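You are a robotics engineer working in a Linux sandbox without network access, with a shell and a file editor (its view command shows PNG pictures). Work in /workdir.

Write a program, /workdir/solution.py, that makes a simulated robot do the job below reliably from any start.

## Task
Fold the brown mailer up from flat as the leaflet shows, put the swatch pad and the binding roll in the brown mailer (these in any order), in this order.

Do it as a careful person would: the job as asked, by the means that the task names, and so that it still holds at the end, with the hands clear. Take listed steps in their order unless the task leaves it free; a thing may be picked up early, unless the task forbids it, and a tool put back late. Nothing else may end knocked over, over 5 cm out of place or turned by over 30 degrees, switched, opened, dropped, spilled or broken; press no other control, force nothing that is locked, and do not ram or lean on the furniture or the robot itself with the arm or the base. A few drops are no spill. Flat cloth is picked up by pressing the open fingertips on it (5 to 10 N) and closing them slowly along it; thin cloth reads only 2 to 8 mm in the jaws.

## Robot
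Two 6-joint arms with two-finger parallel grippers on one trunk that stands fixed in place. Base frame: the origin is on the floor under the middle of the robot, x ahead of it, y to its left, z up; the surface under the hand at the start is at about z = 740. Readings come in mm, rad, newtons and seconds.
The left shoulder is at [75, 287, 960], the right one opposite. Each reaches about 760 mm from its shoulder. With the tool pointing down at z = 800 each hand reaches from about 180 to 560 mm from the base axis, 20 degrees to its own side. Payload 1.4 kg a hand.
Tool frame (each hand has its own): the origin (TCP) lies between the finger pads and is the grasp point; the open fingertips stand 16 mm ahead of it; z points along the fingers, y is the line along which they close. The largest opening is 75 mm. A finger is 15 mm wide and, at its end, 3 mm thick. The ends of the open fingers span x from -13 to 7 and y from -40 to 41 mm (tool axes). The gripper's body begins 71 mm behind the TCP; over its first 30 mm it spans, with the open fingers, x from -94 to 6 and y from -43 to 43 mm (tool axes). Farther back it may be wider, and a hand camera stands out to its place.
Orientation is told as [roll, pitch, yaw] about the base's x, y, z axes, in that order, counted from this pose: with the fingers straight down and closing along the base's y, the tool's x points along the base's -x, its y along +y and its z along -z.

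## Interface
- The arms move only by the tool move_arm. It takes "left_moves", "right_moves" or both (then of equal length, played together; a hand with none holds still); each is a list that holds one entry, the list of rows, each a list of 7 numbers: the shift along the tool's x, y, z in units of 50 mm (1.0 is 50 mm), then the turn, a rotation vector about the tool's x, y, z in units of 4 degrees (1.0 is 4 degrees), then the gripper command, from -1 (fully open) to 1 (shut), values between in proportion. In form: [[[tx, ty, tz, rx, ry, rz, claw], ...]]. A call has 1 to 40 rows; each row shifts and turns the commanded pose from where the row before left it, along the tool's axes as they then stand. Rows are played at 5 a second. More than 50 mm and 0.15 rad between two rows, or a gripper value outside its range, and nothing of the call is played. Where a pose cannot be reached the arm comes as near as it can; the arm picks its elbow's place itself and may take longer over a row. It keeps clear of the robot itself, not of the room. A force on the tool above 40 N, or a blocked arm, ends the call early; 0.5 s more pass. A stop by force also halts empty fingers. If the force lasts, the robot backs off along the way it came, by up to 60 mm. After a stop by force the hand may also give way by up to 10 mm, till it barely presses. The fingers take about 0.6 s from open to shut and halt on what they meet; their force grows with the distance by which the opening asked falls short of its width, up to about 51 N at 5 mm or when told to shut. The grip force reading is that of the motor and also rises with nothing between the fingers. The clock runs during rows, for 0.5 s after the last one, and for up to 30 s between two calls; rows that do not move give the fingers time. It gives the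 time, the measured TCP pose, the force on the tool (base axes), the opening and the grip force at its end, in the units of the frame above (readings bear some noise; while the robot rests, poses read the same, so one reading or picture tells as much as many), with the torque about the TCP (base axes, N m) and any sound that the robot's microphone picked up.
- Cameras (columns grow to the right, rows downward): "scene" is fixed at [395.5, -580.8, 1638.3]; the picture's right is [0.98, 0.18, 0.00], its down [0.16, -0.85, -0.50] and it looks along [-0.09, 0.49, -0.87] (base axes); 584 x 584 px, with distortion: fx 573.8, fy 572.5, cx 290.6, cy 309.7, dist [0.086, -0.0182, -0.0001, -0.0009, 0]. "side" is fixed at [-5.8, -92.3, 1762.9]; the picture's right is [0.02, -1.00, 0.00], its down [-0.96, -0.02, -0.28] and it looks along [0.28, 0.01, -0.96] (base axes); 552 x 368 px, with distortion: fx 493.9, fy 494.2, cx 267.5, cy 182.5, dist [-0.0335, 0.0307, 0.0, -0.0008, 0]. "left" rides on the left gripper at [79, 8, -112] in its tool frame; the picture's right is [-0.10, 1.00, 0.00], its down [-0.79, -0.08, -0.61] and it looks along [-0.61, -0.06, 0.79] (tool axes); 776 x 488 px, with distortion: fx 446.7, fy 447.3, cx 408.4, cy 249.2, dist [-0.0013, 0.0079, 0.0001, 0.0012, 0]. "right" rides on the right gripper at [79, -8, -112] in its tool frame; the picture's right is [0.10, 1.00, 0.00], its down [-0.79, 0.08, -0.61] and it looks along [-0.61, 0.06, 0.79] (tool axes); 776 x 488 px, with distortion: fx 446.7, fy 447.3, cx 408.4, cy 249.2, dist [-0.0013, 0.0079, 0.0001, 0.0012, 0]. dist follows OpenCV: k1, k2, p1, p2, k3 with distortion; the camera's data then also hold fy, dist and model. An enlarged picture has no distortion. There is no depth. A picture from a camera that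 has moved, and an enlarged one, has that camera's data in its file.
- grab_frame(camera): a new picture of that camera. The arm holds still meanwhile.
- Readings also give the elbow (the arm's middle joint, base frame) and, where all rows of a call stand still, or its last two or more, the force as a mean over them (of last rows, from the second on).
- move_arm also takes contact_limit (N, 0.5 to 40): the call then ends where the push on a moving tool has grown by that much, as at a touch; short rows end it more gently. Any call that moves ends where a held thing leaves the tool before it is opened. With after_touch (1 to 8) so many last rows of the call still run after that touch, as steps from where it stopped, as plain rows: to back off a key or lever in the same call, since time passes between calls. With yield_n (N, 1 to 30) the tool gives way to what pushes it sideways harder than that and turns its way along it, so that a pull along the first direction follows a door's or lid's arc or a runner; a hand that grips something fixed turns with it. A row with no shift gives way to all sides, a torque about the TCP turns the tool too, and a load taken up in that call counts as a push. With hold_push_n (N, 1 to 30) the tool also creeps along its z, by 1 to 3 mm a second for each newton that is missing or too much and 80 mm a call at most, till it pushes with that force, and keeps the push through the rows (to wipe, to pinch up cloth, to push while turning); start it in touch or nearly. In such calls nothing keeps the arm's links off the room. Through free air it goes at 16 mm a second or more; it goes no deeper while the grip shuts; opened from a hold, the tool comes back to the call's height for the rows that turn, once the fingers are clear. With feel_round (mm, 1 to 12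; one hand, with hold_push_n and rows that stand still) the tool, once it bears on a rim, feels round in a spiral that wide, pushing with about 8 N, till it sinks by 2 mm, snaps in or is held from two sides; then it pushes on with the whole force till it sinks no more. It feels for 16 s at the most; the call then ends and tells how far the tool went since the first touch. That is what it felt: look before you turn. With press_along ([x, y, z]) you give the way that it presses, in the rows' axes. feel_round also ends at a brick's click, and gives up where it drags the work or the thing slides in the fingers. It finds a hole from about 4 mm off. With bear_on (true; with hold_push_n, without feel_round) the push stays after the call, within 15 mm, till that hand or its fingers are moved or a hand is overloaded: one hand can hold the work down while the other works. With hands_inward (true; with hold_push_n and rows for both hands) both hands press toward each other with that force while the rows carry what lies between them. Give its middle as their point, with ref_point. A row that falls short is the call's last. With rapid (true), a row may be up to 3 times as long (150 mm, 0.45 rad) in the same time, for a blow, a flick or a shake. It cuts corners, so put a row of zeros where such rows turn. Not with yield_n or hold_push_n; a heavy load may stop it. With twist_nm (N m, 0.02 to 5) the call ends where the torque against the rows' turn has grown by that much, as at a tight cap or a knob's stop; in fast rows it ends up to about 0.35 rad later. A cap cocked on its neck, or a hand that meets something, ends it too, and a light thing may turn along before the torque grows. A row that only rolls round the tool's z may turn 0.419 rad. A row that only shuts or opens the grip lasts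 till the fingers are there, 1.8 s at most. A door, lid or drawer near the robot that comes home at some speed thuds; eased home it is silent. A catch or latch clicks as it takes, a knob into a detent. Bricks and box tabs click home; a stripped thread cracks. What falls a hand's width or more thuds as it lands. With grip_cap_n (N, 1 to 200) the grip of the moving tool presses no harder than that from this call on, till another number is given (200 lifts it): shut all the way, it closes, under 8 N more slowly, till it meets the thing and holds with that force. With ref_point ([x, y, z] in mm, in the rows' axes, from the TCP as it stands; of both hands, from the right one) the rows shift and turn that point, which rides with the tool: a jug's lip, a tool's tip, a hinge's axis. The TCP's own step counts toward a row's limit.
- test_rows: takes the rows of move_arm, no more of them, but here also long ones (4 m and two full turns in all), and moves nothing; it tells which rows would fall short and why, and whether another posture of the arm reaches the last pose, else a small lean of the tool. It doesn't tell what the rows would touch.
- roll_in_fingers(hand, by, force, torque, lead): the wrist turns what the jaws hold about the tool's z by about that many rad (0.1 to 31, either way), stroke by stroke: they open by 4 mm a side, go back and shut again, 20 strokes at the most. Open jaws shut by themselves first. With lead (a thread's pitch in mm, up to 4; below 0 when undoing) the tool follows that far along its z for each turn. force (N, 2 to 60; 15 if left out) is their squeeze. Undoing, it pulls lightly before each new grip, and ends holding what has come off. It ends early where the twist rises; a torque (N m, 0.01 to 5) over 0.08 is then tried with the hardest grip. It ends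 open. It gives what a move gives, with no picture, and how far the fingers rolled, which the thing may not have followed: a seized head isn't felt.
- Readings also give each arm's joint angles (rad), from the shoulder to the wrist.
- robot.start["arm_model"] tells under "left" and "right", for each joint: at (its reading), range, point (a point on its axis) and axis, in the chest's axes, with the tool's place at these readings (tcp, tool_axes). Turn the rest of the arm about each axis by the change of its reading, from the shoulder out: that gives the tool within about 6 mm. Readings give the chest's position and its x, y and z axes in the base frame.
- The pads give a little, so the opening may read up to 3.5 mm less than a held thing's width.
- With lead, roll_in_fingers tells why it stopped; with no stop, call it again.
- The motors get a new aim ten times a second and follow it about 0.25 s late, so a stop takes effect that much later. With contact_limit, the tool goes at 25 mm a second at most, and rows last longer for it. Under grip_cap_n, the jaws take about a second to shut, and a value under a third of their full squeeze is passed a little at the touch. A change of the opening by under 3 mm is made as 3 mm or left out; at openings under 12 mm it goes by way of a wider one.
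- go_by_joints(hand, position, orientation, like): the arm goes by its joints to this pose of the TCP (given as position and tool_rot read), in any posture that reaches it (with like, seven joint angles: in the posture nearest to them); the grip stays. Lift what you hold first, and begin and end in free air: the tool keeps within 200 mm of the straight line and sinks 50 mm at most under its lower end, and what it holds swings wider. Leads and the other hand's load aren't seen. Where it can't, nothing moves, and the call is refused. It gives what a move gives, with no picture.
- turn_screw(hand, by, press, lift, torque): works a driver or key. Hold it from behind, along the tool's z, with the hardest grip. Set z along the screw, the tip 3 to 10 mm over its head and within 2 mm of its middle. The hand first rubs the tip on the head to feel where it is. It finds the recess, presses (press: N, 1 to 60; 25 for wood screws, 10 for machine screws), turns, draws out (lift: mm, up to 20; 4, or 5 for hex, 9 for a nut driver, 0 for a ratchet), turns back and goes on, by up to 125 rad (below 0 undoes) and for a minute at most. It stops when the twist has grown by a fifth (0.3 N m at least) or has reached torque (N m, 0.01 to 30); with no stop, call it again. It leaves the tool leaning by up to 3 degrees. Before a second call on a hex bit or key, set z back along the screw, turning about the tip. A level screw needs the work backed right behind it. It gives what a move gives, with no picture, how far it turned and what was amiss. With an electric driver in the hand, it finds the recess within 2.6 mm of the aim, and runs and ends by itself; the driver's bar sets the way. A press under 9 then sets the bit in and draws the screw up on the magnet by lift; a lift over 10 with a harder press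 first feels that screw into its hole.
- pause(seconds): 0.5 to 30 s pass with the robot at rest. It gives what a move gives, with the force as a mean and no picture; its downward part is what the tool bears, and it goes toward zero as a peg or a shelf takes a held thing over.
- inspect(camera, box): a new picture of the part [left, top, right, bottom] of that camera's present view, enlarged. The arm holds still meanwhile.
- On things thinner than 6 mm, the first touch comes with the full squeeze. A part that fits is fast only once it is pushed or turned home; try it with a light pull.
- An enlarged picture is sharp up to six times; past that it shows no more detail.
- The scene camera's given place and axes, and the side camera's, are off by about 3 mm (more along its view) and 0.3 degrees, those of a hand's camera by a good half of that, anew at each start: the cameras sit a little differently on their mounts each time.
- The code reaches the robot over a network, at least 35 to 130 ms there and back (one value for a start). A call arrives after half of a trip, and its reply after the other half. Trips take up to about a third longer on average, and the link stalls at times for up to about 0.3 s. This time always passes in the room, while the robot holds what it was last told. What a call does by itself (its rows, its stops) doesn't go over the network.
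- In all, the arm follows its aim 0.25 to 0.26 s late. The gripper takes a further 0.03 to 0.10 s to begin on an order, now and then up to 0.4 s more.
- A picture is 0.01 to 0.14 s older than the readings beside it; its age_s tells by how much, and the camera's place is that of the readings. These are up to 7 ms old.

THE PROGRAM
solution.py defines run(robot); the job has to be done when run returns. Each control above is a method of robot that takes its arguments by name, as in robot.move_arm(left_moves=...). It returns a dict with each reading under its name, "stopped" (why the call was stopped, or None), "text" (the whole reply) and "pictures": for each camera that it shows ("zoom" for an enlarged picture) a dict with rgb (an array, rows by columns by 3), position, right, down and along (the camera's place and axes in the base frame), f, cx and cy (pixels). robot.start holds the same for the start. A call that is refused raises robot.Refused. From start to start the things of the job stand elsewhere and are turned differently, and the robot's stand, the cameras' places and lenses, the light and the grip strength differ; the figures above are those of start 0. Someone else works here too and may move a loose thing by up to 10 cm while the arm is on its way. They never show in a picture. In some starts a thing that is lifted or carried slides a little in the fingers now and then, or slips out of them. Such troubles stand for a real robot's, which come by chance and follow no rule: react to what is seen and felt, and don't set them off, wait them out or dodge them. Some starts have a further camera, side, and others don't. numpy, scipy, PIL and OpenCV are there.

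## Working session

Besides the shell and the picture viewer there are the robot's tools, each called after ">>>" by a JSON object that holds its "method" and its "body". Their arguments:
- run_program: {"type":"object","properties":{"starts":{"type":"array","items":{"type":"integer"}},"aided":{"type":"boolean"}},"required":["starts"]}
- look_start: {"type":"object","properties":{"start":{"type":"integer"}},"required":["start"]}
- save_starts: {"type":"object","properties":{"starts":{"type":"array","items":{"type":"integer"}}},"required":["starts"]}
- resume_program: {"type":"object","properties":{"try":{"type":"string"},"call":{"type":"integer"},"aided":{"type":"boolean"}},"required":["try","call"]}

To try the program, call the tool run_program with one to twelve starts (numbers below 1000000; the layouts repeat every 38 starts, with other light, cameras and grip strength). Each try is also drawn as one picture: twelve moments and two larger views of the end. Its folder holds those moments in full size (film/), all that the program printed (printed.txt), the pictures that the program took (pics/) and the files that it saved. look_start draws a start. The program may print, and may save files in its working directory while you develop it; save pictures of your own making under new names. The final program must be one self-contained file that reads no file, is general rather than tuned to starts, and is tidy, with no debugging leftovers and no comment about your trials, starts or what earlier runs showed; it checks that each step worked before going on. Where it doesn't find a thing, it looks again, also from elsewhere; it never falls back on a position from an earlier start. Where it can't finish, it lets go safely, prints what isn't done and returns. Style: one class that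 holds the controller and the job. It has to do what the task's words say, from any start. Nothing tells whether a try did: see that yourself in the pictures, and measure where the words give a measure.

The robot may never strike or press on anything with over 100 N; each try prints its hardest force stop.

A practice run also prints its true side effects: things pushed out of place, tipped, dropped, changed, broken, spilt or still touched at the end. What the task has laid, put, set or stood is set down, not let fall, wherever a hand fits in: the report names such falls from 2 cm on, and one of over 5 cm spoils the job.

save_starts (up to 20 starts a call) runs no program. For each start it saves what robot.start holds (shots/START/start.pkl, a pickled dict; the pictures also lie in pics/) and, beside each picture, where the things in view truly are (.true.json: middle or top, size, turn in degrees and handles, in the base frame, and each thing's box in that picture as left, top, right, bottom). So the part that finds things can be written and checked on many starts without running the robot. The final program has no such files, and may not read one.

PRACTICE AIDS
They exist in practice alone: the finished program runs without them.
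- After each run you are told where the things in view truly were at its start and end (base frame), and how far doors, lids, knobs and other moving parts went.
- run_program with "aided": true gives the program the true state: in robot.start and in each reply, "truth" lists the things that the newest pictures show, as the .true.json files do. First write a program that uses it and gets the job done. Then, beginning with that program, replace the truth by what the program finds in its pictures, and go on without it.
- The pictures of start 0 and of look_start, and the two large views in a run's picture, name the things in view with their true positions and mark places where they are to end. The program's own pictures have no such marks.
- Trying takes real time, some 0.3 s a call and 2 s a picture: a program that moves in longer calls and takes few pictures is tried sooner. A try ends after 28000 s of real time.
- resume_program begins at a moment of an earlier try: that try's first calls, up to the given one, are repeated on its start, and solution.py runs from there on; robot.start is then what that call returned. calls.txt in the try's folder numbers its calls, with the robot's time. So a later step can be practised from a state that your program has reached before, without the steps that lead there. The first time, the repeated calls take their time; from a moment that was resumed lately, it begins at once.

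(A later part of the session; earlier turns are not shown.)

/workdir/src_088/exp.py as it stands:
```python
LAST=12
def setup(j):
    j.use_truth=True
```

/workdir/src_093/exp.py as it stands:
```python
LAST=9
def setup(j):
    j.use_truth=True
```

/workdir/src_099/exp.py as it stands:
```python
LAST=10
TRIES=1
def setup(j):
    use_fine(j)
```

```bash
cd /workdir; ls; wc -l src/*.py; cat b.sh; cat src/exp.py; cat f.sh
```

```text
b.sh
cal.py
caldata.py
cho.py
dev.py
dry.py
e.py
ed.py
f.sh
fits.pkl
geo.py
grid0.pkl
grid1.pkl
layouts.pkl
lib.py
mk.sh
mont.py
n.sh
o1.txt
o2.txt
off.py
pics
r.sh
runs
scan0.pkl
scan1.pkl
sh.py
shots
smoke.py
solution.py
src
src_088
src_093
src_099
start0
sweep.pkl
t1.py
t10.py
t11.py
t12.py
t13.py
t14.py
t15.py
t16.py
t17.py
t18.py
t19.py
t2.py
t20.py
t21.py
t22.py
t23.py
t24.py
t25.py
t26.py
t27.py
t3.py
t30.py
t31.py
t32.py
t33.py
t34.py
t35.py
t36.py
t37.py
t38.py
t39.py
t4.py
t40.py
t41.py
t42.py
t43.py
t44.py
t5.py
t50.py
t51.py
t52.py
t6.py
t60.py
t61.py
t62.py
t63.py
t64.py
t65.py
t66.py
t67.py
t68.py
t69.py
t7.py
t70.py
t71.py
t72.py
t73.py
t74.py
t75.py
t76.py
t77.py
t78.py
t79.py
t8.py
t80.py
t81.py
t9.py
top.py
v
vis.py
  274 src/a2_eye.py
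  127 src/a3_room.py
  210 src/a_head.py
  262 src/b_arm.py
  110 src/c_see.py
  344 src/d_job.py
  377 src/e_pack.py
   24 src/exp.py
    6 src/fine.py
  102 src/harness.py
 1836 total
cat src/a_head.py src/a2_eye.py src/a3_room.py src/b_arm.py src/c_see.py src/d_job.py src/e_pack.py src/harness.py src/fine.py src/exp.py > solution.py
LAST=2
def setup(j):
    def trial():
        hand='left';self=j;s,v,lean,height=1,113,-7,55.5;ahead=70.8-height
        def step(roll, opening=None, push=(0, 0, 0), above=0, **more):
            sin, cos = np.sin(np.radians(roll)), np.cos(np.radians(roll))
            gap = opening or ahead * cos - 1.5 + np.sqrt(height ** 2 - (ahead * sin) ** 2)
            return Step((s * (64 - ahead - above * sin), v, CARD + 2 + above * cos),tool(-90, -s * roll, lean), opening or gap - 18, push,(0, -s * gap / 2, 16), **more)
        def n(t):
            p=j.tip(hand,(0,-j.width(hand)/2,16));R=j.frame(hand)[1].T@j.true_pose(hand)[1]
            return f"{t}:u{p[0]:.0f},z{p[2]:.0f},r{np.degrees(np.arcsin(R[2,1])):.0f},g{j.width(hand):.0f}/{j.reading['left_finger_force']:.0f},F{j.reading['left_wrist_force'][0]:.0f},{j.reading['left_wrist_force'][2]:.0f},B{j.robot.angles['back']:.0f}"
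        self.park('right')
        for first,down,seq in [(-2,26,[(-2,0,18),(7,4,18),(14,5,18)]),
                               (-2,26,[(-2,4,8),(2,4,11),(7,5,14),(14,6,15)]),
                               (-2,26,[(-2,7,8),(2,7,11),(7,8,14),(14,8,15)]),
                               (-1,30,[(-1,4,10),(2,5,12),(7,6,12),(14,7,12)]),
                               (-2,26,[(-2,4,8),(2,4,8),(7,5,9),(14,6,10)])]:
            self.travel(hand, step(first, JAWS, above=80));super(Dev,j).look(hand)
            self.move(hand, step(first, JAWS, above=12), step(first, JAWS, speed=4),step(first, JAWS, -down * UP));o=[n('d')]
            for roll,side,cap in seq:
                self.move(hand, step(roll, push=(-side,0,-down),rows=3 if roll>0 else 2), grip_cap_n=cap);o.append(n(roll))
            self.move(hand, step(roll, JAWS, -6 * UP, rows=3), step(15, JAWS, -3 * UP),step(15, JAWS, above=80), grip_cap_n=200)
            print(' '.join(o),'rest',round(j.robot.angles['back']))
    j.stages=lambda:[None,None,trial]
#!/bin/bash
# f.sh run_dir_glob [pattern]
cat runs/$1*/notes.txt | grep -E "${2:-.}" | sed -E 's/ e\([^)]*\)//; s/leg \[[^]]*\] \[[^]]*\]/leg/' | cut -c1-${W:-110}
```

```bash
cd /workdir; cat src/a_head.py src/b_arm.py
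```

```text
"""Folds the mailer up from its flat blank and packs the swatch pad and the binding roll.

Lengths are in mm, forces in N and angles in degrees, except for joint angles. Moves are
written in the mailer's frame: u toward the lid, v toward the moving hand's own side, z up.
"""
import re
from collections import namedtuple
from contextlib import suppress
from functools import lru_cache, partial
from itertools import product

import cv2
import numpy as np
from scipy.optimize import least_squares
from scipy.spatial import ConvexHull, cKDTree
from scipy.spatial.transform import Rotation

HANDS = ('left', 'right')
SIDE = {'left': 1, 'right': -1}
TABLE = 740.0
TABLE_COLOUR, CARD_COLOUR = (82, 102, 123), (184, 154, 119)
CARD = 2.8
JAWS = 75.0
UP = np.array([0.0, 0.0, 1.0])
TIP = (0, 0, 16)
FINGERS_DOWN = np.diag([-1.0, 1.0, -1.0])

# The arm: link lengths, joint ranges, the motors' stiffness (N m / rad) and the joints' sag
# beyond the motors (degrees / N m).
UPPER_ARM, FOREARM, FOREARM_KINK, WRIST = 264.0, 252.2, 0.2408, 74.0
WRIST_TO_TCP = np.array([43.8, 0.0, 166.4])
JOINT_MIN = np.array([-2.58, -1.53, 0.035, -1.535, -1.535, -2.059])
JOINT_MAX = np.array([2.58, 2.05, 3.05, 1.535, 1.535, 2.059])
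STIFFNESS = np.array([300.0, 330.0, 400.0, 17.0, 15.0, 9.0])
SAG = np.array([0.07, 0.075, 0.02, 0.55, 0.7, 0.7])

# A hand may not come nearer to the robot than this x while it is below this z.
CHEST_FRONT, CHEST_TOP = 162.0, 876.0

# The likely size of each error of an arm: joint zeros, sag and play of the joints,
# turn and shift of the arm's foot, turn and shift of the hand's camera.
ARM_ERRORS = np.r_[[2.5] * 6, 1e-3, 0.02, 0.03, 0.2, 0.25, 0.2, [1e-3] * 3, 0.3, 0.2, 0.2,
                   1, 1, 0.4, 6, 6, 5, [0.2] * 3, 1.5, 1.5, 2]

# The places, and the tool's yaw, roll and lean, from which the hands view the flat blank.
SURVEY = (((-30, 150, 170), (0, 0, -5)), ((0, 160, 110), (0, -12, 20)),
          ((-10, 120, 100), (0, 35, 10)), ((40, 120, 120), (40, 45, -10)),
          ((0, 140, 150), (35, 10, 0)), ((10, 90, 120), (-10, 20, 35)),
          ((-10, 140, 150), (-45, 0, 5)), ((-40, 110, 100), (-80, -15, 30)),
          ((0, 130, 120), (-95, -45, 5)), ((40, 140, 110), (-90, 20, 0)),
          ((20, 170, 170), (-85, 0, -10)))

# How a hand sweeps an ear in: the ear's angle, the tool's yaw, roll and lean, and the place of
# the fingertips along and up the ear.
EAR_PATHS = {
    ('left', 'back'): ((-44, 77, 40, -18, 52, 39), (0, 36, 50, -4, 48, 36), (50, 30, 57, 6, 43, 25),
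                       (100, 24, 52, 22, 40, 24), (158, 37, 52, 30, 41, 23)),
    ('right', 'back'): ((-40, 91, 41, -18, 52, 41), (0, 83, 31, -13, 48, 39),
                        (50, 72, 29, -19, 43, 25), (100, 38, 51, -4, 40, 24),
                        (158, 37, 52, 30, 41, 23)),
    ('left', 'front'): ((-32, 79, 7, -39, 50, 24), (0, 66, 21, -34, 47, 22),
                        (50, 33, 26, -33, 43, 22), (100, 53, 23, -34, 40, 23),
                        (158, 62, 3, -41, 41, 22)),
    ('right', 'front'): ((-32, -98, -33, 34, 51, 22), (0, -107, -44, 31, 48, 22),
                         (50, -111, -36, 34, 43, 22), (100, -64, 18, 42, 41, 22),
                         (158, -86, 16, 48, 41, 22))}

# From where the right hand looks for the things: x, how far right of the mailer, yaw and lean.
LOOKOUTS = ((390, 290, 90, -25), (330, 330, 0, -12), (400, 400, 60, -10), (290, 230, 90, -15),
            (450, 300, 110, -10))

# Where a fingertip may press on the flat blank to drag it.
DRAG_SPOTS = ((-93, 92), (-90, 130), (-35, 132), (0, 92), (35, 132), (92, 130), (93, 92))

# The things to pack, in the order in which they go in: length, width and height.
ROLL, PAD = 'binding roll', 'swatch pad'
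THINGS = {ROLL: (54, 54, 32), PAD: (93, 53, 25)}

# One waypoint: the tool point `ref` goes to `point`, and the tool pushes there with `push`.
Step = namedtuple('Step', 'point turn opening push ref speed rows',
                  defaults=(None, None, (0, 0, 0), TIP, 30, 1))
Order = namedtuple('Order', 'place turn opening')
Push = namedtuple('Push', 'force ref')
NO_PUSH = Push(np.zeros(3), np.zeros(3))
Panel = namedtuple('Panel', 'parent hinge axis corners')
View = namedtuple('View', 'position axes focal centre dist colour card table')
Edges = namedtuple('Edges', 'chosen flat pixels across')
Fit = namedtuple('Fit', 'view pose angles edges pose_doubt angle_doubt')


class Trouble(Exception):
    """A step did not work."""


def vec(*values):
    return np.array(values, float)


def spin(vector):
    """The rotation matrix of a rotation vector in degrees."""
    return cv2.Rodrigues(np.radians(np.asarray(vector, float)))[0]


def spin_of(matrix):
    return Rotation.from_matrix(matrix).as_rotvec(degrees=True)


def tool(yaw, roll=0, lean=0):
    """Fingers down, then leaned toward the camera, rolled toward the +y finger and yawed."""
    return spin((0, 0, yaw)) @ spin((-roll, 0, 0)) @ spin((0, -lean, 0)) @ FINGERS_DOWN


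OVERVIEW = Step((-70, 220, 150), tool(-20, 5, 8))
BOX_VIEW = Step((-20, 185, 165), tool(-90), JAWS)


def drawn_back(step, far, up):
    """The step, taken back along the fingers and raised."""
    return step._replace(point=step.point - far * step.turn[:, 2] + up * UP)


def blend(x, table):
    """Interpolates the rows of a table whose first column is x."""
    table = np.array(table, float)
    return np.array([np.interp(x, table[:, 0], column) for column in table[:, 1:].T])


def subdivide(orders):
    """The orders, with more put between them wherever one row of move_arm would be too long."""
    close = orders[:1]
    for last, order in zip(orders, orders[1:]):
        shift, swing = order.place - last.place, spin_of(last.turn.T @ order.turn)
        count = int(max(np.linalg.norm(shift) / 49, np.linalg.norm(swing) / 8.5)) + 1
        close += [Order(last.place + shift * part, last.turn @ spin(swing * part), order.opening)
                  for part in np.arange(1, count) / count] + [order]
    return close


def row_between(last, order):
    return np.r_[(order.place - last.place) @ last.turn / 50, spin_of(last.turn.T @ order.turn) / 4,
                 np.clip(1 - 2 * order.opening / JAWS, -1, 1)].round(7).tolist()


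def inside(corners, points):
    """Which points lie in a convex polygon."""
    edges = np.roll(corners, -1, 0) - corners
    sides = (edges[:, 0] * (points[..., None, 1] - corners[:, 1])
             - edges[:, 1] * (points[..., None, 0] - corners[:, 0]))
    return (sides >= 0).all(-1) | (sides <= 0).all(-1)


def mailer_panels():
    """The panels of the flat blank, each with the hinge that joins it to its parent."""
    def across(*half):
        return np.array(half + tuple((u, -v) for u, v in half[::-1]), float)

    panels = {
        'floor': Panel(None, None, None, across((-64, 103.3), (64, 103.3))),
        'front': Panel('floor', (-64, 0), (0, 1), across((-122, 101.4), (-64, 101.4))),
        'back': Panel('floor', (64, 0), (0, -1), across((64, 101.4), (122, 101.4))),
        'lid': Panel('back', (122, 0), (0, -1), across((122, 93), (247, 93))),
        'tuck': Panel('lid', (247, 0), (0, -1),
                      across((247, 88), (278, 88), (288, 85), (295.5, 77), (299, 65)))}
    ear = [(67, 100), (120, 100), (117.7, 135), (104, 161), (70, 161), (67, 157)]
    wing = [(126, 92), (129, 104), (138, 117), (155, 129.5), (178, 142), (223, 142), (240, 92)]
    for hand, s in SIDE.items():
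        for name, parent, hinge, corners in (
                ('front ear', 'front', 100, [(-u, v) for u, v in ear]),
                ('back ear', 'back', 100, ear),
                ('wing', 'lid', 92, wing),
                ('outer', 'floor', 103.3,
                 [(-65.4, 103.3), (65.4, 103.3), (65.4, 161.3), (-65.4, 161.3)]),
                ('top', f'{hand} outer', 161.3,
                 [(-65.4, 161.3), (65.4, 161.3), (62, 168), (-62, 168)]),
                ('inner', f'{hand} top', 168, [(-62, 168), (62, 168), (58.7, 225), (-58.7, 225)]),
                ('back tab', f'{hand} inner', 225,
                 [(22, 225), (47, 225), (45.5, 228), (23.5, 228)]),
                ('front tab', f'{hand} inner', 225,
                 [(-22, 225), (-47, 225), (-45.5, 228), (-23.5, 228)])):
            panels[f'{hand} {name}'] = Panel(parent, (0, s * hinge), (s, 0),
                                             np.array(corners) * (1.0, s))
    return panels


PANELS = mailer_panels()


def fold(angles):
    """Each panel's turn and shift from the flat blank, for the given crease angles."""
    frames = {'floor': (np.eye(3), np.zeros(3))}
    for name, panel in list(PANELS.items())[1:]:
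        turn = spin(vec(*panel.axis, 0) * angles.get(name, 0))
        hinge = vec(*panel.hinge, CARD / 2)
        parent_turn, parent_shift = frames[panel.parent]
        frames[name] = parent_turn @ turn, parent_shift + parent_turn @ (hinge - turn @ hinge)
    return frames


def touch(names, angles, spot, turn):
    """Where the tip is when the shut fingers bear on the panels' outside, over a flat spot."""
    back = np.arange(66.0)
    half = np.interp(back, (0, 10, 25, 45, 65), (2.5, 4, 7, 14, 22))
    finger = np.vstack([np.c_[x, y, -back] for x in (5.5 + 0 * back, -6 - back)
                        for y in (half, -half)])
    panel_turn, panel_shift = fold(angles)[names[0]]
    finger = finger @ turn.T @ panel_turn + (*spot, 0)
    over = np.any([inside(PANELS[name].corners, finger) for name in names], 0)
    return panel_turn @ (*spot, -finger[over, 2].max()) + panel_shift


class MailerJob:
    """The controller of both arms and the job that they do."""

    def __init__(self, robot):
        self.robot = robot
        self.reading = robot.start
        self.errors = {hand: np.zeros(len(ARM_ERRORS)) for hand in HANDS}
        self.order, self.aim, self.push, self.mount = {}, {}, {}, {}
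        self.opening = {hand: JAWS for hand in HANDS}
        self.pose = np.zeros(3)
        self.angles = {}
        self.clicks = 0
        self.things = {}
        self.table = self.clutter = None
        for hand in HANDS:
            self.take_stock(hand)
            view, (place, turn) = view_of(robot.start['pictures'][hand]), self.read_pose(hand)
            self.mount[hand] = (view.position - place) @ turn, view.axes @ turn

    # ---- Kinematics

    @staticmethod
    def shoulder(hand):
        return vec(60, 300 * SIDE[hand], 960)

    def forward(self, hand, q):
        """The TCP's place and turn, and a point on each joint's axis with that axis."""
        heading = spin((0, 0, np.degrees(q[0])))
        out, across = heading[:, 0], heading[:, 1]
        shoulder = self.shoulder(hand) + 20 * out
        elbow = shoulder + UPPER_ARM * (np.sin(q[1]) * out + np.cos(q[1]) * UP)
        bend = q[1] + q[2] - FOREARM_KINK
        wrist = elbow + FOREARM * (np.sin(bend) * out + np.cos(bend) * UP)
        pitched = heading @ spin((0, np.degrees(q[1:4].sum()) - 90, 0))
        flange = wrist + WRIST * pitched[:, 0]
        turn = (pitched @ spin((0, 0, np.degrees(q[4]))) @ spin((-np.degrees(q[5]), 0, 0))
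                @ spin((0, 90, 0)))
        points = np.array([self.shoulder(hand), shoulder, elbow, wrist, flange, flange])
        axes = np.array([UP, across, across, across, pitched[:, 2], -turn[:, 2]])
        return flange + turn @ WRIST_TO_TCP, turn, points, axes

    def inverse(self, hand, place, turn):
        """The joint angles of a pose, and how far (mm) it lies inside the arm's reach."""
        flange = place - turn @ WRIST_TO_TCP - self.shoulder(hand)
        heading = np.arctan2(flange[1], flange[0])
        out = vec(np.cos(heading), np.sin(heading), 0)
        across = vec(-out[1], out[0], 0)
        pitch = np.arctan2(-turn[2, 2], turn[:, 2] @ out)
        ahead = np.cos(pitch) * out - np.sin(pitch) * UP
        above = np.sin(pitch) * out + np.cos(pitch) * UP
        wrist = flange - WRIST * ahead - 20 * out
        span = np.linalg.norm(wrist)
        bend = np.arccos(np.clip((span ** 2 - UPPER_ARM ** 2 - FOREARM ** 2)
                                 / (2 * UPPER_ARM * FOREARM), -1, 1))
        lift = (np.arctan2(wrist @ out, wrist[2])
                - np.arctan2(FOREARM * np.sin(bend), UPPER_ARM + FOREARM * np.cos(bend)))
        elbow = bend + FOREARM_KINK
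        q = vec(heading, lift, elbow, pitch - lift - elbow + np.pi / 2,
                np.arcsin(np.clip(turn[:, 2] @ across, -1, 1)),
                np.arctan2(-turn[:, 1] @ above, -turn[:, 0] @ above))
        room = 200 * np.minimum(q - JOINT_MIN, JOINT_MAX - q).min()
        return q, min(room, UPPER_ARM + FOREARM - span)

    def posture(self, hand, place, turn, push=NO_PUSH):
        """A pose's joint angles, and the joints' torques from the arm's weight and from a push."""
        q = self.inverse(hand, place, turn)[0]
        _, _, points, axes = self.forward(hand, q)

        def torques(at, force):
            return (np.cross(at - points, force) * axes).sum(1) / 1000

        weight = sum(torques(centre, -9.81 * mass * UP) * (np.arange(6) < joints)
                     for centre, mass, joints in ((points[2], 1.0, 2), (points[3], 0.8, 3),
                                                  (points[4], 0.4, 4),
                                                  (place + turn @ (-44, 0, -120), 1.0, 6)))
        return q, weight, torques(place + turn @ push.ref, push.force)

    def corrected(self, hand, posture, errors):
        """Where the tool truly is when the motors read this posture."""
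        q, weight, effort = posture
        load = weight - effort
        off = errors[:6] + (SAG + errors[6:12]) * load + errors[12:18] * np.tanh(load / 0.05)
        place, turn, _, _ = self.forward(hand, q + np.radians(off))
        foot, tilt = self.shoulder(hand), spin(errors[18:21])
        return foot + tilt @ (place - foot) + errors[21:24], tilt @ turn

    def order_for(self, hand, place, turn, push):
        """The pose to order so that the soft arm truly gets there and pushes with that force."""
        order_place, order_turn = place, turn
        for _ in range(3):
            posture = self.posture(hand, order_place, order_turn, push)
            got_place, got_turn = self.corrected(hand, posture, self.errors[hand])
            order_place = order_place + place - got_place
            order_turn = turn @ got_turn.T @ order_turn
        q, room = self.inverse(hand, order_place, order_turn)
        order_place, order_turn, _, _ = self.forward(
            hand, np.clip(q + posture[2] / STIFFNESS, JOINT_MIN, JOINT_MAX))
        too_near = max(-chest_gap(order_place, order_turn), 0)
        if room < 0 or too_near > 30:
            raise Trouble(f'the {hand} hand cannot reach {place.round()}')
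        return order_place + (too_near, 0, 0), order_turn

    # ---- Readings

    def read_pose(self, hand):
        turn = Rotation.from_euler('xyz', self.reading[f'{hand}_tool_rot']).as_matrix()
        return vec(*self.reading[f'{hand}_position']), turn @ FINGERS_DOWN

    def true_pose(self, hand):
        return self.corrected(hand, self.posture(hand, *self.read_pose(hand), self.push[hand]),
                              self.errors[hand])

    def take_stock(self, hand):
        """Plans the hand's next move from where it stands now."""
        self.push[hand] = NO_PUSH
        self.order[hand] = Order(*self.read_pose(hand), self.opening[hand])
        self.aim[hand] = self.true_pose(hand)

    def frame(self, hand, pose=None):
        """The origin and axes of the mailer's frame, and the mirror for this hand's side."""
        x, y, yaw = self.pose if pose is None else pose
        mirror = np.diag([1.0, SIDE[hand], 1.0])
        return vec(x, y, TABLE), spin((0, 0, yaw)) @ mirror, mirror

    def tip(self, hand, ref=TIP):
        """Where a point of the tool is in the mailer's frame."""
        origin, axes, mirror = self.frame(hand)
        place, turn = self.true_pose(hand)
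        return (place + turn @ mirror @ ref - origin) @ axes

    def width(self, hand):
        return self.reading[f'{hand}_grip_width']

    # ---- Moves

    def target(self, hand, step, pose=None):
        """The TCP's place and turn in the base frame at a step."""
        origin, axes, mirror = self.frame(hand, pose)
        turn = self.aim[hand][1] if step.turn is None else axes @ step.turn @ mirror
        return origin + axes @ step.point - turn @ mirror @ step.ref, turn

    def room(self, hand, steps, pose=None):
        """How far (mm) the worst of these steps lies inside the arm's reach."""
        return min(self.inverse(hand, *self.target(hand, step, pose))[1] for step in steps)

    def row(self, hand, place, turn, opening, push=NO_PUSH):
        """Takes this as the hand's new aim, and gives the order that leads there."""
        order = Order(*self.order_for(hand, place, turn, push), opening)
        self.aim[hand], self.opening[hand], self.push[hand] = (place, turn), opening, push
        return order

    def straight(self, hand, steps):
        """The orders that go through the steps on straight lines."""
        _, axes, mirror = self.frame(hand)
        rows = []
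        for step in steps:
            ref = mirror @ step.ref
            (place, turn), opening, push = self.aim[hand], self.opening[hand], self.push[hand].force
            goal_place, goal_turn = self.target(hand, step)
            start = place + turn @ ref
            shift, swing = goal_place + goal_turn @ ref - start, spin_of(turn.T @ goal_turn)
            spread = 0 if step.opening is None else step.opening - opening
            extra = axes @ step.push - push
            count = int(np.ceil(max(step.rows, np.linalg.norm(shift) / step.speed,
                                    np.linalg.norm(swing) / 7, np.linalg.norm(extra) / 8)))
            for part in np.arange(1, count + 1) / count:
                now = turn @ spin(swing * part)
                rows.append(self.row(hand, start + shift * part - now @ ref, now,
                                     opening + spread * part, Push(push + extra * part, ref)))
        return rows

    def play(self, orders, carrying=False, **options):
        """Plays each hand's orders, and takes them up again where a mere brush has ended them."""
        moving = list(orders)
        for _ in range(8):
            stop, orders = self.send(orders, options)
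            if not stop:
                return
            meant = {hand: orders.get(hand) or [self.order[hand]] for hand in HANDS}
            for hand in HANDS:
                self.order[hand] = Order(*self.read_pose(hand), self.order[hand].opening)
            if carrying or 'held thing' not in stop:
                break
            self.note('brush')
            orders = {hand: some[:1] + some for hand, some in meant.items()}
        for hand in HANDS:
            if hand in moving:
                self.take_stock(hand)
            else:
                self.send({hand: meant[hand][-1:] * 3}, {})
        raise Trouble(f'a move ended early ({stop})')

    def send(self, orders, options):
        """Calls move_arm; if it stops, tells why and which orders are left."""
        rows = {hand: subdivide([self.order[hand], *some]) for hand, some in orders.items()}
        count = max(map(len, rows.values()))
        rows = {hand: some + some[-1:] * (count - len(some)) for hand, some in rows.items()}
        for first in range(0, count - 1, 40):
            self.reading = self.robot.move_arm(**options, **{
                f'{hand}_moves': [list(map(row_between, some[first:first + 40], some[first + 1:]))]
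                for hand, some in rows.items()})
            self.clicks += self.reading['text'].count('click')
            stop = self.reading['stopped'] or ''.join(key for key in self.reading if 'reach' in key)
            if stop:
                reached = first + int((re.findall(r'row (\d+)', stop) or [1])[0])
                return stop, {hand: some[reached:] for hand, some in rows.items()}
        self.order.update({hand: some[-1] for hand, some in rows.items()})
        return None, {}

    def move(self, hand, *steps, **options):
        self.play({hand: self.straight(hand, steps)}, **options)

    def grip(self, hand, opening, **options):
        """Opens or shuts the fingers in one go, with the arm held still."""
        self.opening[hand] = opening
        self.play({hand: [self.order[hand]._replace(opening=opening)] * 4}, **options)

    def land(self, hand, step):
        """Lowers the tool till it bears on what lies near a step; tells how much higher that is."""
        self.move(hand, drawn_back(step, 0, 18), drawn_back(step, 0, 14))
        free = self.reading[f'{hand}_wrist_force'][2]
        for height in np.arange(11, -8, -2.5):
            self.move(hand, drawn_back(step, 0, height))
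            if self.reading[f'{hand}_wrist_force'][2] > free + 6:
                break
        return self.tip(hand, step.ref)[2] - step.point[2]

    def lack(self, hand, step):
        """The further push that would bring the soft arm to this step's point."""
        _, axes, mirror = self.frame(hand)
        place, turn, points, hinges = self.forward(hand, self.inverse(hand, *self.aim[hand])[0])
        levers = np.cross(hinges, place + turn @ mirror @ step.ref - points) @ axes
        give = levers.T * (1 / STIFFNESS + np.radians(SAG)) @ levers / 1000
        return np.linalg.solve(give + 0.2 * np.eye(3), step.point - self.tip(hand, step.ref))

    def follow(self, hand, *legs):
        """Moves leg by leg against the card's spring, and adds the push that has been lacking."""
        extra = np.zeros(3)
        for leg in legs:
            self.move(hand, *(step._replace(push=step.push + extra) for step in leg))
            self.note(f'leg {leg[-1].point.round()} {(leg[-1].push + extra).round()}')
            extra += np.clip(0.75 * self.lack(hand, leg[-1]), -5, 5)
            extra *= 16 / max(np.linalg.norm(extra), 16)

    def swing(self, hand, step):
        """The orders that turn the joints evenly to a step, through free air."""
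        start = self.inverse(hand, *self.aim[hand])[0]
        goal = self.inverse(hand, *self.target(hand, step))[0]
        path = [self.forward(hand, q)[:2] for q in np.linspace(start, goal, 9)]
        length = sum(max(np.linalg.norm(b[0] - a[0]) / 42,
                         np.linalg.norm(spin_of(a[1].T @ b[1])) / 7.5)
                     for a, b in zip(path, path[1:]))
        opening = self.opening[hand] if step.opening is None else step.opening
        return [self.row(hand, *self.forward(hand, q)[:2], opening)
                for q in np.linspace(start, goal, int(length) + 2)[1:]]

    def travel(self, hand, *steps, **options):
        self.play({hand: [row for step in steps for row in self.swing(hand, step)]}, **options)

    def wait(self, seconds):
        self.reading = self.robot.pause(seconds=seconds)
```

```bash
cd /workdir; cat src/d_job.py
```

```text
    # ---- Trying and checking

    def park(self, hand):
        self.travel(hand, self.within_reach(hand, OVERVIEW))

    def review(self, hand, *creases):
        """Looks at the whole mailer from the hand's parking place."""
        self.park(hand)
        self.look(hand, *creases, far=120)

    def withdraw(self, hand):
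        """Lets go, and draws the hand back along its fingers and up."""
        self.take_stock(hand)
        if self.reading[f'{hand}_finger_force'] > 5 and self.width(hand) > 2:
            self.grip(hand, min(self.width(hand) + 14, JAWS), grip_cap_n=200)
        origin, axes, _ = self.frame(hand)
        for back, height in ((45, 70), (25, 120)):
            point = self.tip(hand) - back * self.aim[hand][1][:, 2] @ axes
            with suppress(Trouble):
                self.move(hand, Step(np.maximum(point, (-999, -999, height)), speed=15))

    def bend(self, hand, crease, least, action, *details):
        """Repeats an action till a crease is seen to stay at that angle at least."""
        for _ in range(4):
            try:
                action(hand, *details)
            except Trouble as trouble:
                self.note(f'TROUBLE {trouble}')
                self.withdraw(hand)
                self.review(hand, crease)
            if self.angles[crease] >= least:
                return
            self.note(f'RETRY {crease}')
        raise Trouble(f'the crease of the {crease} panel does not stay folded')

    def hold(self, hand, spot, turn, opening=50, pull=(0, 0)):
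        """Pins the mailer's floor to the table with the fingertips."""
        point = vec(*spot, CARD + 2)
        self.travel(hand, Step(point + (-30, 10, 85), tool(*turn), opening))
        self.land(hand, Step(point))
        self.move(hand, Step(self.tip(hand), push=(*pull, -18 if opening else -13), rows=3))
        self.note('hold')

    def unhold(self, hand):
        origin, axes, _ = self.frame(hand)
        place, turn = self.aim[hand]
        point = (place + turn @ TIP - origin) @ axes
        self.move(hand, Step(point, rows=4), Step(point + 8 * UP, speed=5),
                  Step(point + (-30, 10, 85)))
        self.park(hand)

    # ---- Front and back wall

    def crease_wall(self, hand, wall):
        """Breaks a wall's crease: one finger stands on the blank, the other lifts the rim."""
        s, v, lean, height, top = (1, 113, -7, 55.5, 35) if wall == 'back' else (-1, 65, 0, 58, 32)
        rest = np.radians(max(self.angles.get(wall, 0), 0))
        ahead = 70.8 - height * np.cos(rest)
        rim = height * np.sin(rest)
        first = max(np.degrees(np.arcsin((rim - 7) / 71)), 0) if rim > 3 else -2
        bite = min(rim, 7)

        def step(roll, opening=None, push=(0, 0, 0), above=0, **more):
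            sin, cos = np.sin(np.radians(roll)), np.cos(np.radians(roll))
            gap = opening or ahead * cos - 1.5 + np.sqrt(height ** 2 - (bite + ahead * sin) ** 2)
            return Step((s * (64 - ahead - above * sin), v, CARD + 2 + above * cos),
                        tool(-90, -s * roll, lean), opening or gap - 18, push,
                        (0, -s * gap / 2, 16), **more)

        self.travel(hand, step(first, JAWS, above=80))
        self.look(hand)
        self.move(hand, step(first, JAWS, above=12), step(first, JAWS, speed=4),
                  step(first, JAWS, -26 * UP))
        self.note(f'down {first:.0f}')
        self.move(hand, step(first, push=-26 * UP), grip_cap_n=18 if rim < 3 else 11)
        for roll in np.linspace(first, top, 5)[1:]:
            self.move(hand, step(roll, push=(-s * min(3 + roll / 8, 7), 0, -26), rows=3),
                      grip_cap_n=18 if roll < 18 and rim < 3 else 12)
            self.note(f'roll{roll:.0f}')
            if self.width(hand) < 54:
                break
        else:
            self.wait(4)
        self.move(hand, step(roll, JAWS, -6 * UP, rows=3), step(max(first, 15), JAWS, -3 * UP),
                  step(15, JAWS, above=80), grip_cap_n=200)
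        self.angles[wall] = 14
        if wall == 'back':
            self.look(hand, wall)
        else:
            self.review(hand, wall)

    def overfold(self, hand, wall, v):
        """Presses a wall on till its ears bear on the blank, and waits till its crease has set."""
        s = 1 if wall == 'back' else -1
        _, axes, mirror = self.frame(hand)
        turn = axes.T @ self.aim[hand][1] @ mirror
        for angle, force in ((136, 6), (142, 8), (146, 10), (149, 12), (149, 12)):
            u, _, z = self.tip(hand)
            radius = np.clip(np.hypot(u - 64 * s, z), 34, 54)
            point = touch([wall], {wall: angle}, (s * (64 + radius), v), turn)
            outward, _, normal = fold({wall: angle})[wall][0].T
            self.move(hand, Step(point, push=force * normal + s * outward * (44 - radius) / 4,
                                 speed=3, rows=3))
            self.note(f'over{angle}')
        self.wait(15)
        self.angles.update({wall: 88, **{f'{side} {wall} ear': -20 - 8 * s for side in HANDS}})

    def lift_lid(self, hand):
        """Takes the lid's wing between the open fingers and swings the back wall up with it."""
        def under(angle, push=2, out=0, above=0):
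            # Wall angle, the tool's yaw, roll and twist.
            yaw, roll, twist = blend(angle, [(10, 38, 68, 10), (35, 32, 76, 25), (50, 28, 75, 38),
                                             (70, 20, 68, 52), (90, 14, 62, 65), (120, 15, 62, 72)])
            turn, shift = fold({'back': angle})['back']
            return Step(turn @ (198, 142 + out, 0) + shift + above * UP,
                        tool(yaw, roll) @ spin((0, 0, twist)), JAWS, push * turn[:, 2],
                        (5.5, JAWS / 2, -24), 12)

        self.review(hand)
        first = max(self.angles['back'] - 4, 9.5)
        self.travel(hand, under(first, 0, 60, 80))
        self.move(hand, under(first, 0, 50, 10), under(first, 0, 40), under(first, 0))
        self.note('under')
        self.move(hand, *map(under, np.linspace(first + 8, 120, 12)))
        self.note('lift')
        self.wait(4)
        self.move(hand, *(under(angle, 0) for angle in range(110, 50, -10)), under(55, 0, 60))
        self.angles['back'] = 60
        self.look(hand, 'back', locate=False)

    def raise_back_wall(self, hand):
        def behind(angle, push=1.5, out=0):
            # Wall angle, the tool's yaw, roll and lean, the spot of the card under the tip.
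            *turn, u, v = blend(angle, [(45, 35, 52, 0, 200, 108), (70, 25, 45, 0, 200, 108),
                                        (90, 10, 30, 5, 190, 102), (110, -20, 22, 8, 150, 80),
                                        (125, -55, 22, 10, 112, 62), (132, -70, 22, 10, 108, 60)])
            turn, normal = tool(*turn), fold({'back': angle})['back'][0][:, 2]
            point = touch(['back', 'lid', 'left wing'], {'back': angle}, (u, v), turn)
            return Step(point + (0, out, 0), turn, 0, push * normal, speed=12)

        first = self.angles['back'] - 8
        self.travel(hand, behind(first, 0, 65))
        self.move(hand, behind(first, 0), *map(behind, np.linspace(first + 5, 132, 16)))
        self.overfold(hand, 'back', 60)
        self.move(hand, *(behind(angle, 0) for angle in range(140, 70, -5)), behind(75, 0, 70))
        self.travel(hand, Step((0, 210, 150), tool(-30, 10, 15)))
        self.look(hand, 'back')

    @staticmethod
    def behind_front_wall(angle, push=3):
        turn, normal = tool(-90, -20, 31), fold({'front': angle})['front'][0][:, 2]
        return Step(touch(['front'], {'front': angle}, (-108, 67), turn), turn, 0, push * normal,
                    speed=10)

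    def raise_front_wall(self, hand):
        behind = self.behind_front_wall
        self.review(hand, 'front')
        first = self.angles['front']
        self.travel(hand, Step((-135, 80, 100), behind(0).turn, 0))
        low = max(self.land(hand, Step(vec(-136, 67, 0))), -1) + 2.5
        self.note(f'land {low:.1f}')
        self.move(hand, Step((-136, 67, low), rows=3))
        for u, push in ((-124, 0), (-120, 1), (-116, 3), (-115, 5)):
            self.move(hand, behind(30, push)._replace(point=vec(u, 67, low), rows=3))
        self.note('under')
        self.follow(hand, *([behind(angle, 5) for angle in range(last - 15, last + 1, 5)]
                            for last in (45, 70, 90, 110, 130)))
        self.overfold(hand, 'front', 67)
        self.move(hand, *(behind(angle, 0) for angle in range(140, 60, -10)), Step((-95, 90, 100)))
        self.review(hand, 'front')

    def square_front_wall(self, hand):
        """Pushes the front wall upright again, so that its ears sink below the sides' tops."""
        behind = self.behind_front_wall
        above = self.within_reach(hand, Step(behind(62).point + (0, 25, 70), behind(62).turn, 0))
        self.travel(hand, above)
        self.move(hand, behind(62, 0))
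        self.follow(hand, [behind(80, 0), behind(97)], [behind(97)], [behind(97)])
        self.wait(3)
        self.move(hand, behind(75, 0), above)
        self.angles['front'] = 85
        self.review(hand, 'front')

    # ---- Ears

    def fold_ear(self, hand, wall):
        name, ear, s = f'{hand} {wall} ear', f'left {wall} ear', 1 if wall == 'back' else -1
        table = EAR_PATHS[hand, wall]

        def on_ear(angle, push=3):
            *turn, along, up = blend(angle, table)
            turn, angles = tool(*turn), {wall: self.angles[wall], ear: angle}
            return Step(touch([ear], angles, (s * (64 + up), 100 + along), turn), turn, 0,
                        push * fold(angles)[ear][0][:, 2], speed=10)

        first = table[0][0]
        if wall == 'back':
            self.travel(hand, drawn_back(on_ear(first, 0), 95, 25))
            self.look(hand, name)
            first = min(first, self.angles[name] - 16)
        else:
            self.travel(hand, drawn_back(on_ear(first, 0), 35, 60))
        self.move(hand, drawn_back(on_ear(first, 0), 30, 10), on_ear(first, 0))
        self.note('behind')
        self.follow(hand, *([on_ear(last - 12), on_ear(last)] for last in range(-12, 140, 24)),
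                    [on_ear(146)], [on_ear(153)], [on_ear(155)])
        self.wait(12)
        self.note('held')
        end = on_ear(72, 0)
        self.move(hand, *(on_ear(angle, 0) for angle in (145, 130, 115, 100, 85)), end,
                  drawn_back(end, 50, 10), self.within_reach(hand, drawn_back(end, 75, 35)))
        self.angles[name] = 90
        if wall == 'back':
            self.look(hand, name, locate=False)
        self.review(hand, *[name] * (wall == 'front'))

    # ---- Side walls

    def side_step(self, hand, v, z, roll, opening, finger=0, push=(0, 0), shift=0, **more):
        """A step across a side wall, with the least lean toward the robot that the reach allows."""
        for lean in range(14, 52, 3):
            u = -15 + (lean - 14) / 2
            if self.room(hand, [Step((u, *spot), tool(0, 0, lean))
                                for spot in ((92, 66), (92, 10), (66, 66))]) > 15:
                break
        return Step(vec(u + shift, v, z + 5.5 * np.sin(np.radians(lean))), tool(0, roll, lean),
                    opening, vec(0, *push), (0, finger * opening / 2, 16), **more)

    def raise_side(self, hand):
        """Bends a side's rim up off the table, gets a finger under it and swings the side up."""
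        step = partial(self.side_step, hand)
        self.travel(hand, step(225, 90, 12, JAWS, 1))
        self.look(hand)
        table = max(self.land(hand, step(233, 0, 12, JAWS, 1)), -3)
        self.move(hand, step(233, table, 12, JAWS, 1, (0, -3)),
                  step(225, table, 12, JAWS, 1, (-8, -3), speed=2))
        self.note(f'rim {table:.1f}')
        self.move(hand, *(step(164 + 60 * np.cos(angle), table + 60 * np.sin(angle), 12, JAWS, 1,
                               (-7, 0)) for angle in np.radians((6, 14, 22, 30, 36, 41, 45))))
        self.note('lift')
        self.wait(3)
        self.move(hand, step(220, 38, 20, JAWS, 1, speed=8), step(240, 30, 38, JAWS, 1, speed=8))
        self.angles.update({f'{hand} outer': 0, f'{hand} top': 0, f'{hand} inner': 12})
        self.look(hand, f'{hand} inner', locate=False)
        if self.angles[f'{hand} inner'] < 6:
            raise Trouble('the rim of the side has not come up')
        self.move(hand, step(236, 12, 38, JAWS, 1), step(232, table + 3.5, 38, JAWS, 1, speed=3),
                  step(217, table + 3.5, 38, JAWS, 1, (-2, 0), speed=4))
        self.note('under')
        for v, z in ((210, 16), (190, 42), (166, 62), (133, 79), (102, 88)):
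            self.move(hand, step(v, z, 38, JAWS, 1, speed=8))
        self.note('up')
        self.wait(5)
        self.move(hand, step(150, 78, 38, JAWS, 1, speed=12), step(215, 60, 38, JAWS, 1, speed=14),
                  step(235, 95, 38, JAWS, 1))
        self.angles.update({f'{hand} outer': 46, f'{hand} top': 6, f'{hand} inner': 10})
        self.look(hand, f'{hand} outer', locate=False)

    def trace(self, hand, finger, *path):
        """Leads a fingertip across a side: each entry is its v and z, roll, opening and push."""
        for v, z, roll, opening, *push in path:
            self.move(hand, self.side_step(hand, v, z, roll, opening, finger, push, speed=7, rows=3))
            self.note(f'{v},{z}')

    def crease_top(self, hand):
        """Breaks a side's top crease over the ears, and folds it on with the side leaning out."""
        step = partial(self.side_step, hand)
        self.travel(hand, step(230, 92, 40, 13, 1))
        self.move(hand, step(205, 55, 45, 13, -1))
        self.trace(hand, -1, (160, 64, 42, 13, -1, 0), (128, 82, 36, 13, -2, 0),
                   (101, 89, 30, 13, -3, 0), (86, 85, 20, 13, -3, -2), (76, 77, 10, 13, -2, -3),
                   (93, 75, 10, 13, 0, -3), (107, 68, 10, 13, 1, -3), (119, 58, 10, 13, 1, -3),
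                   (129, 47, 10, 13, 0, -3))
        self.wait(5)
        self.note('held')
        self.trace(hand, -1, (145, 62, 15, 13, 0, 0), (175, 70, 25, 13, 0, 0))
        self.angles.update({f'{hand} outer': 35, f'{hand} top': 60, f'{hand} inner': 8})

    def roll_side(self, hand):
        """Pushes a side upright between the open fingertips and rolls its inner wall over."""
        step = partial(self.side_step, hand)
        self.move(hand, step(185, 115, 45, self.opening[hand], -1), step(175, 66, 50, 66, -1, rows=4))
        self.trace(hand, -1, (150, 66, 50, 66, 0, 0), (122, 74, 50, 64, -1, 0),
                   (104, 77, 50, 57, -2, 0), (86, 76, 46, 50, -3, 0), (68, 70, 34, 45, -4, -1),
                   (67, 59, 22, 43, -3, -4), (69, 43, 12, 37, -2, -4), (73, 30, 0, 33, -1, -2),
                   (85, 23, 0, 22, 0, 0))

    def pinch_side(self, hand):
        """Squeezes a side shut and draws its inner wall down, so that the tabs enter the slots."""
        for z in (18, 13, 11):
            self.move(hand, Step(self.tip(hand), push=-8 * UP, rows=2))
            self.grip(hand, 0, grip_cap_n=200)
            self.wait(1)
            self.note('pinch')
            if self.width(hand) < 11:
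                break
            self.move(hand, Step(self.tip(hand), rows=2))
            self.grip(hand, self.width(hand) + 11)
            self.move(hand, self.side_step(hand, 99, z, 0, self.opening[hand], speed=5, rows=2))
        if not 6 < self.width(hand) < 11:
            raise Trouble('the side is not between the fingers')
        clicks = self.clicks
        for cap in (26, 22, 19, 17, 15, 13):
            if self.clicks >= clicks + 2 or self.tip(hand)[2] < 13:
                break
            self.move(hand, Step(self.tip(hand), push=-28 * UP, rows=3), grip_cap_n=cap)
            self.note(f'slide{cap}')
        self.move(hand, Step(self.tip(hand), rows=3))
        self.grip(hand, 26, grip_cap_n=200)
        self.move(hand, self.side_step(hand, 100, 78, 0, 26))

    def press_side(self, hand, shift):
        step = partial(self.side_step, hand, shift=shift)
        self.move(hand, step(100, 78, 0, 0, rows=4))
        self.land(hand, step(99, 62, 0, 0))
        for force in (14, 22):
            self.move(hand, Step(self.tip(hand), push=-force * UP, rows=3))
            self.note(f'press{force}')
        self.move(hand, step(99.5, 66, 0, 0, rows=3), step(100, 82, 0, 0))

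    def close_side(self, hand):
        """Rolls a side shut and presses it down till both its tabs have clicked home."""
        home = self.clicks + 2
        self.crease_top(hand)
        for _ in range(4):
            try:
                self.roll_side(hand)
                self.pinch_side(hand)
                self.press_side(hand, 0)
                if self.clicks == home - 1:
                    self.press_side(hand, 25)
                self.move(hand, self.side_step(hand, 130, 130, 10, 0))
            except Trouble as trouble:
                self.note(f'TROUBLE {trouble}')
                self.withdraw(hand)
            angles = (90, 90, 90) if self.clicks >= home else (50, 37, 70)
            self.angles.update(zip((f'{hand} outer', f'{hand} top', f'{hand} inner'), angles))
            self.review(hand)
            if self.clicks >= home:
                self.angles.update(front=88, back=88)
                return
            self.note('RETRY side')
        raise Trouble(f'the tabs of the {hand} side do not click home')
```

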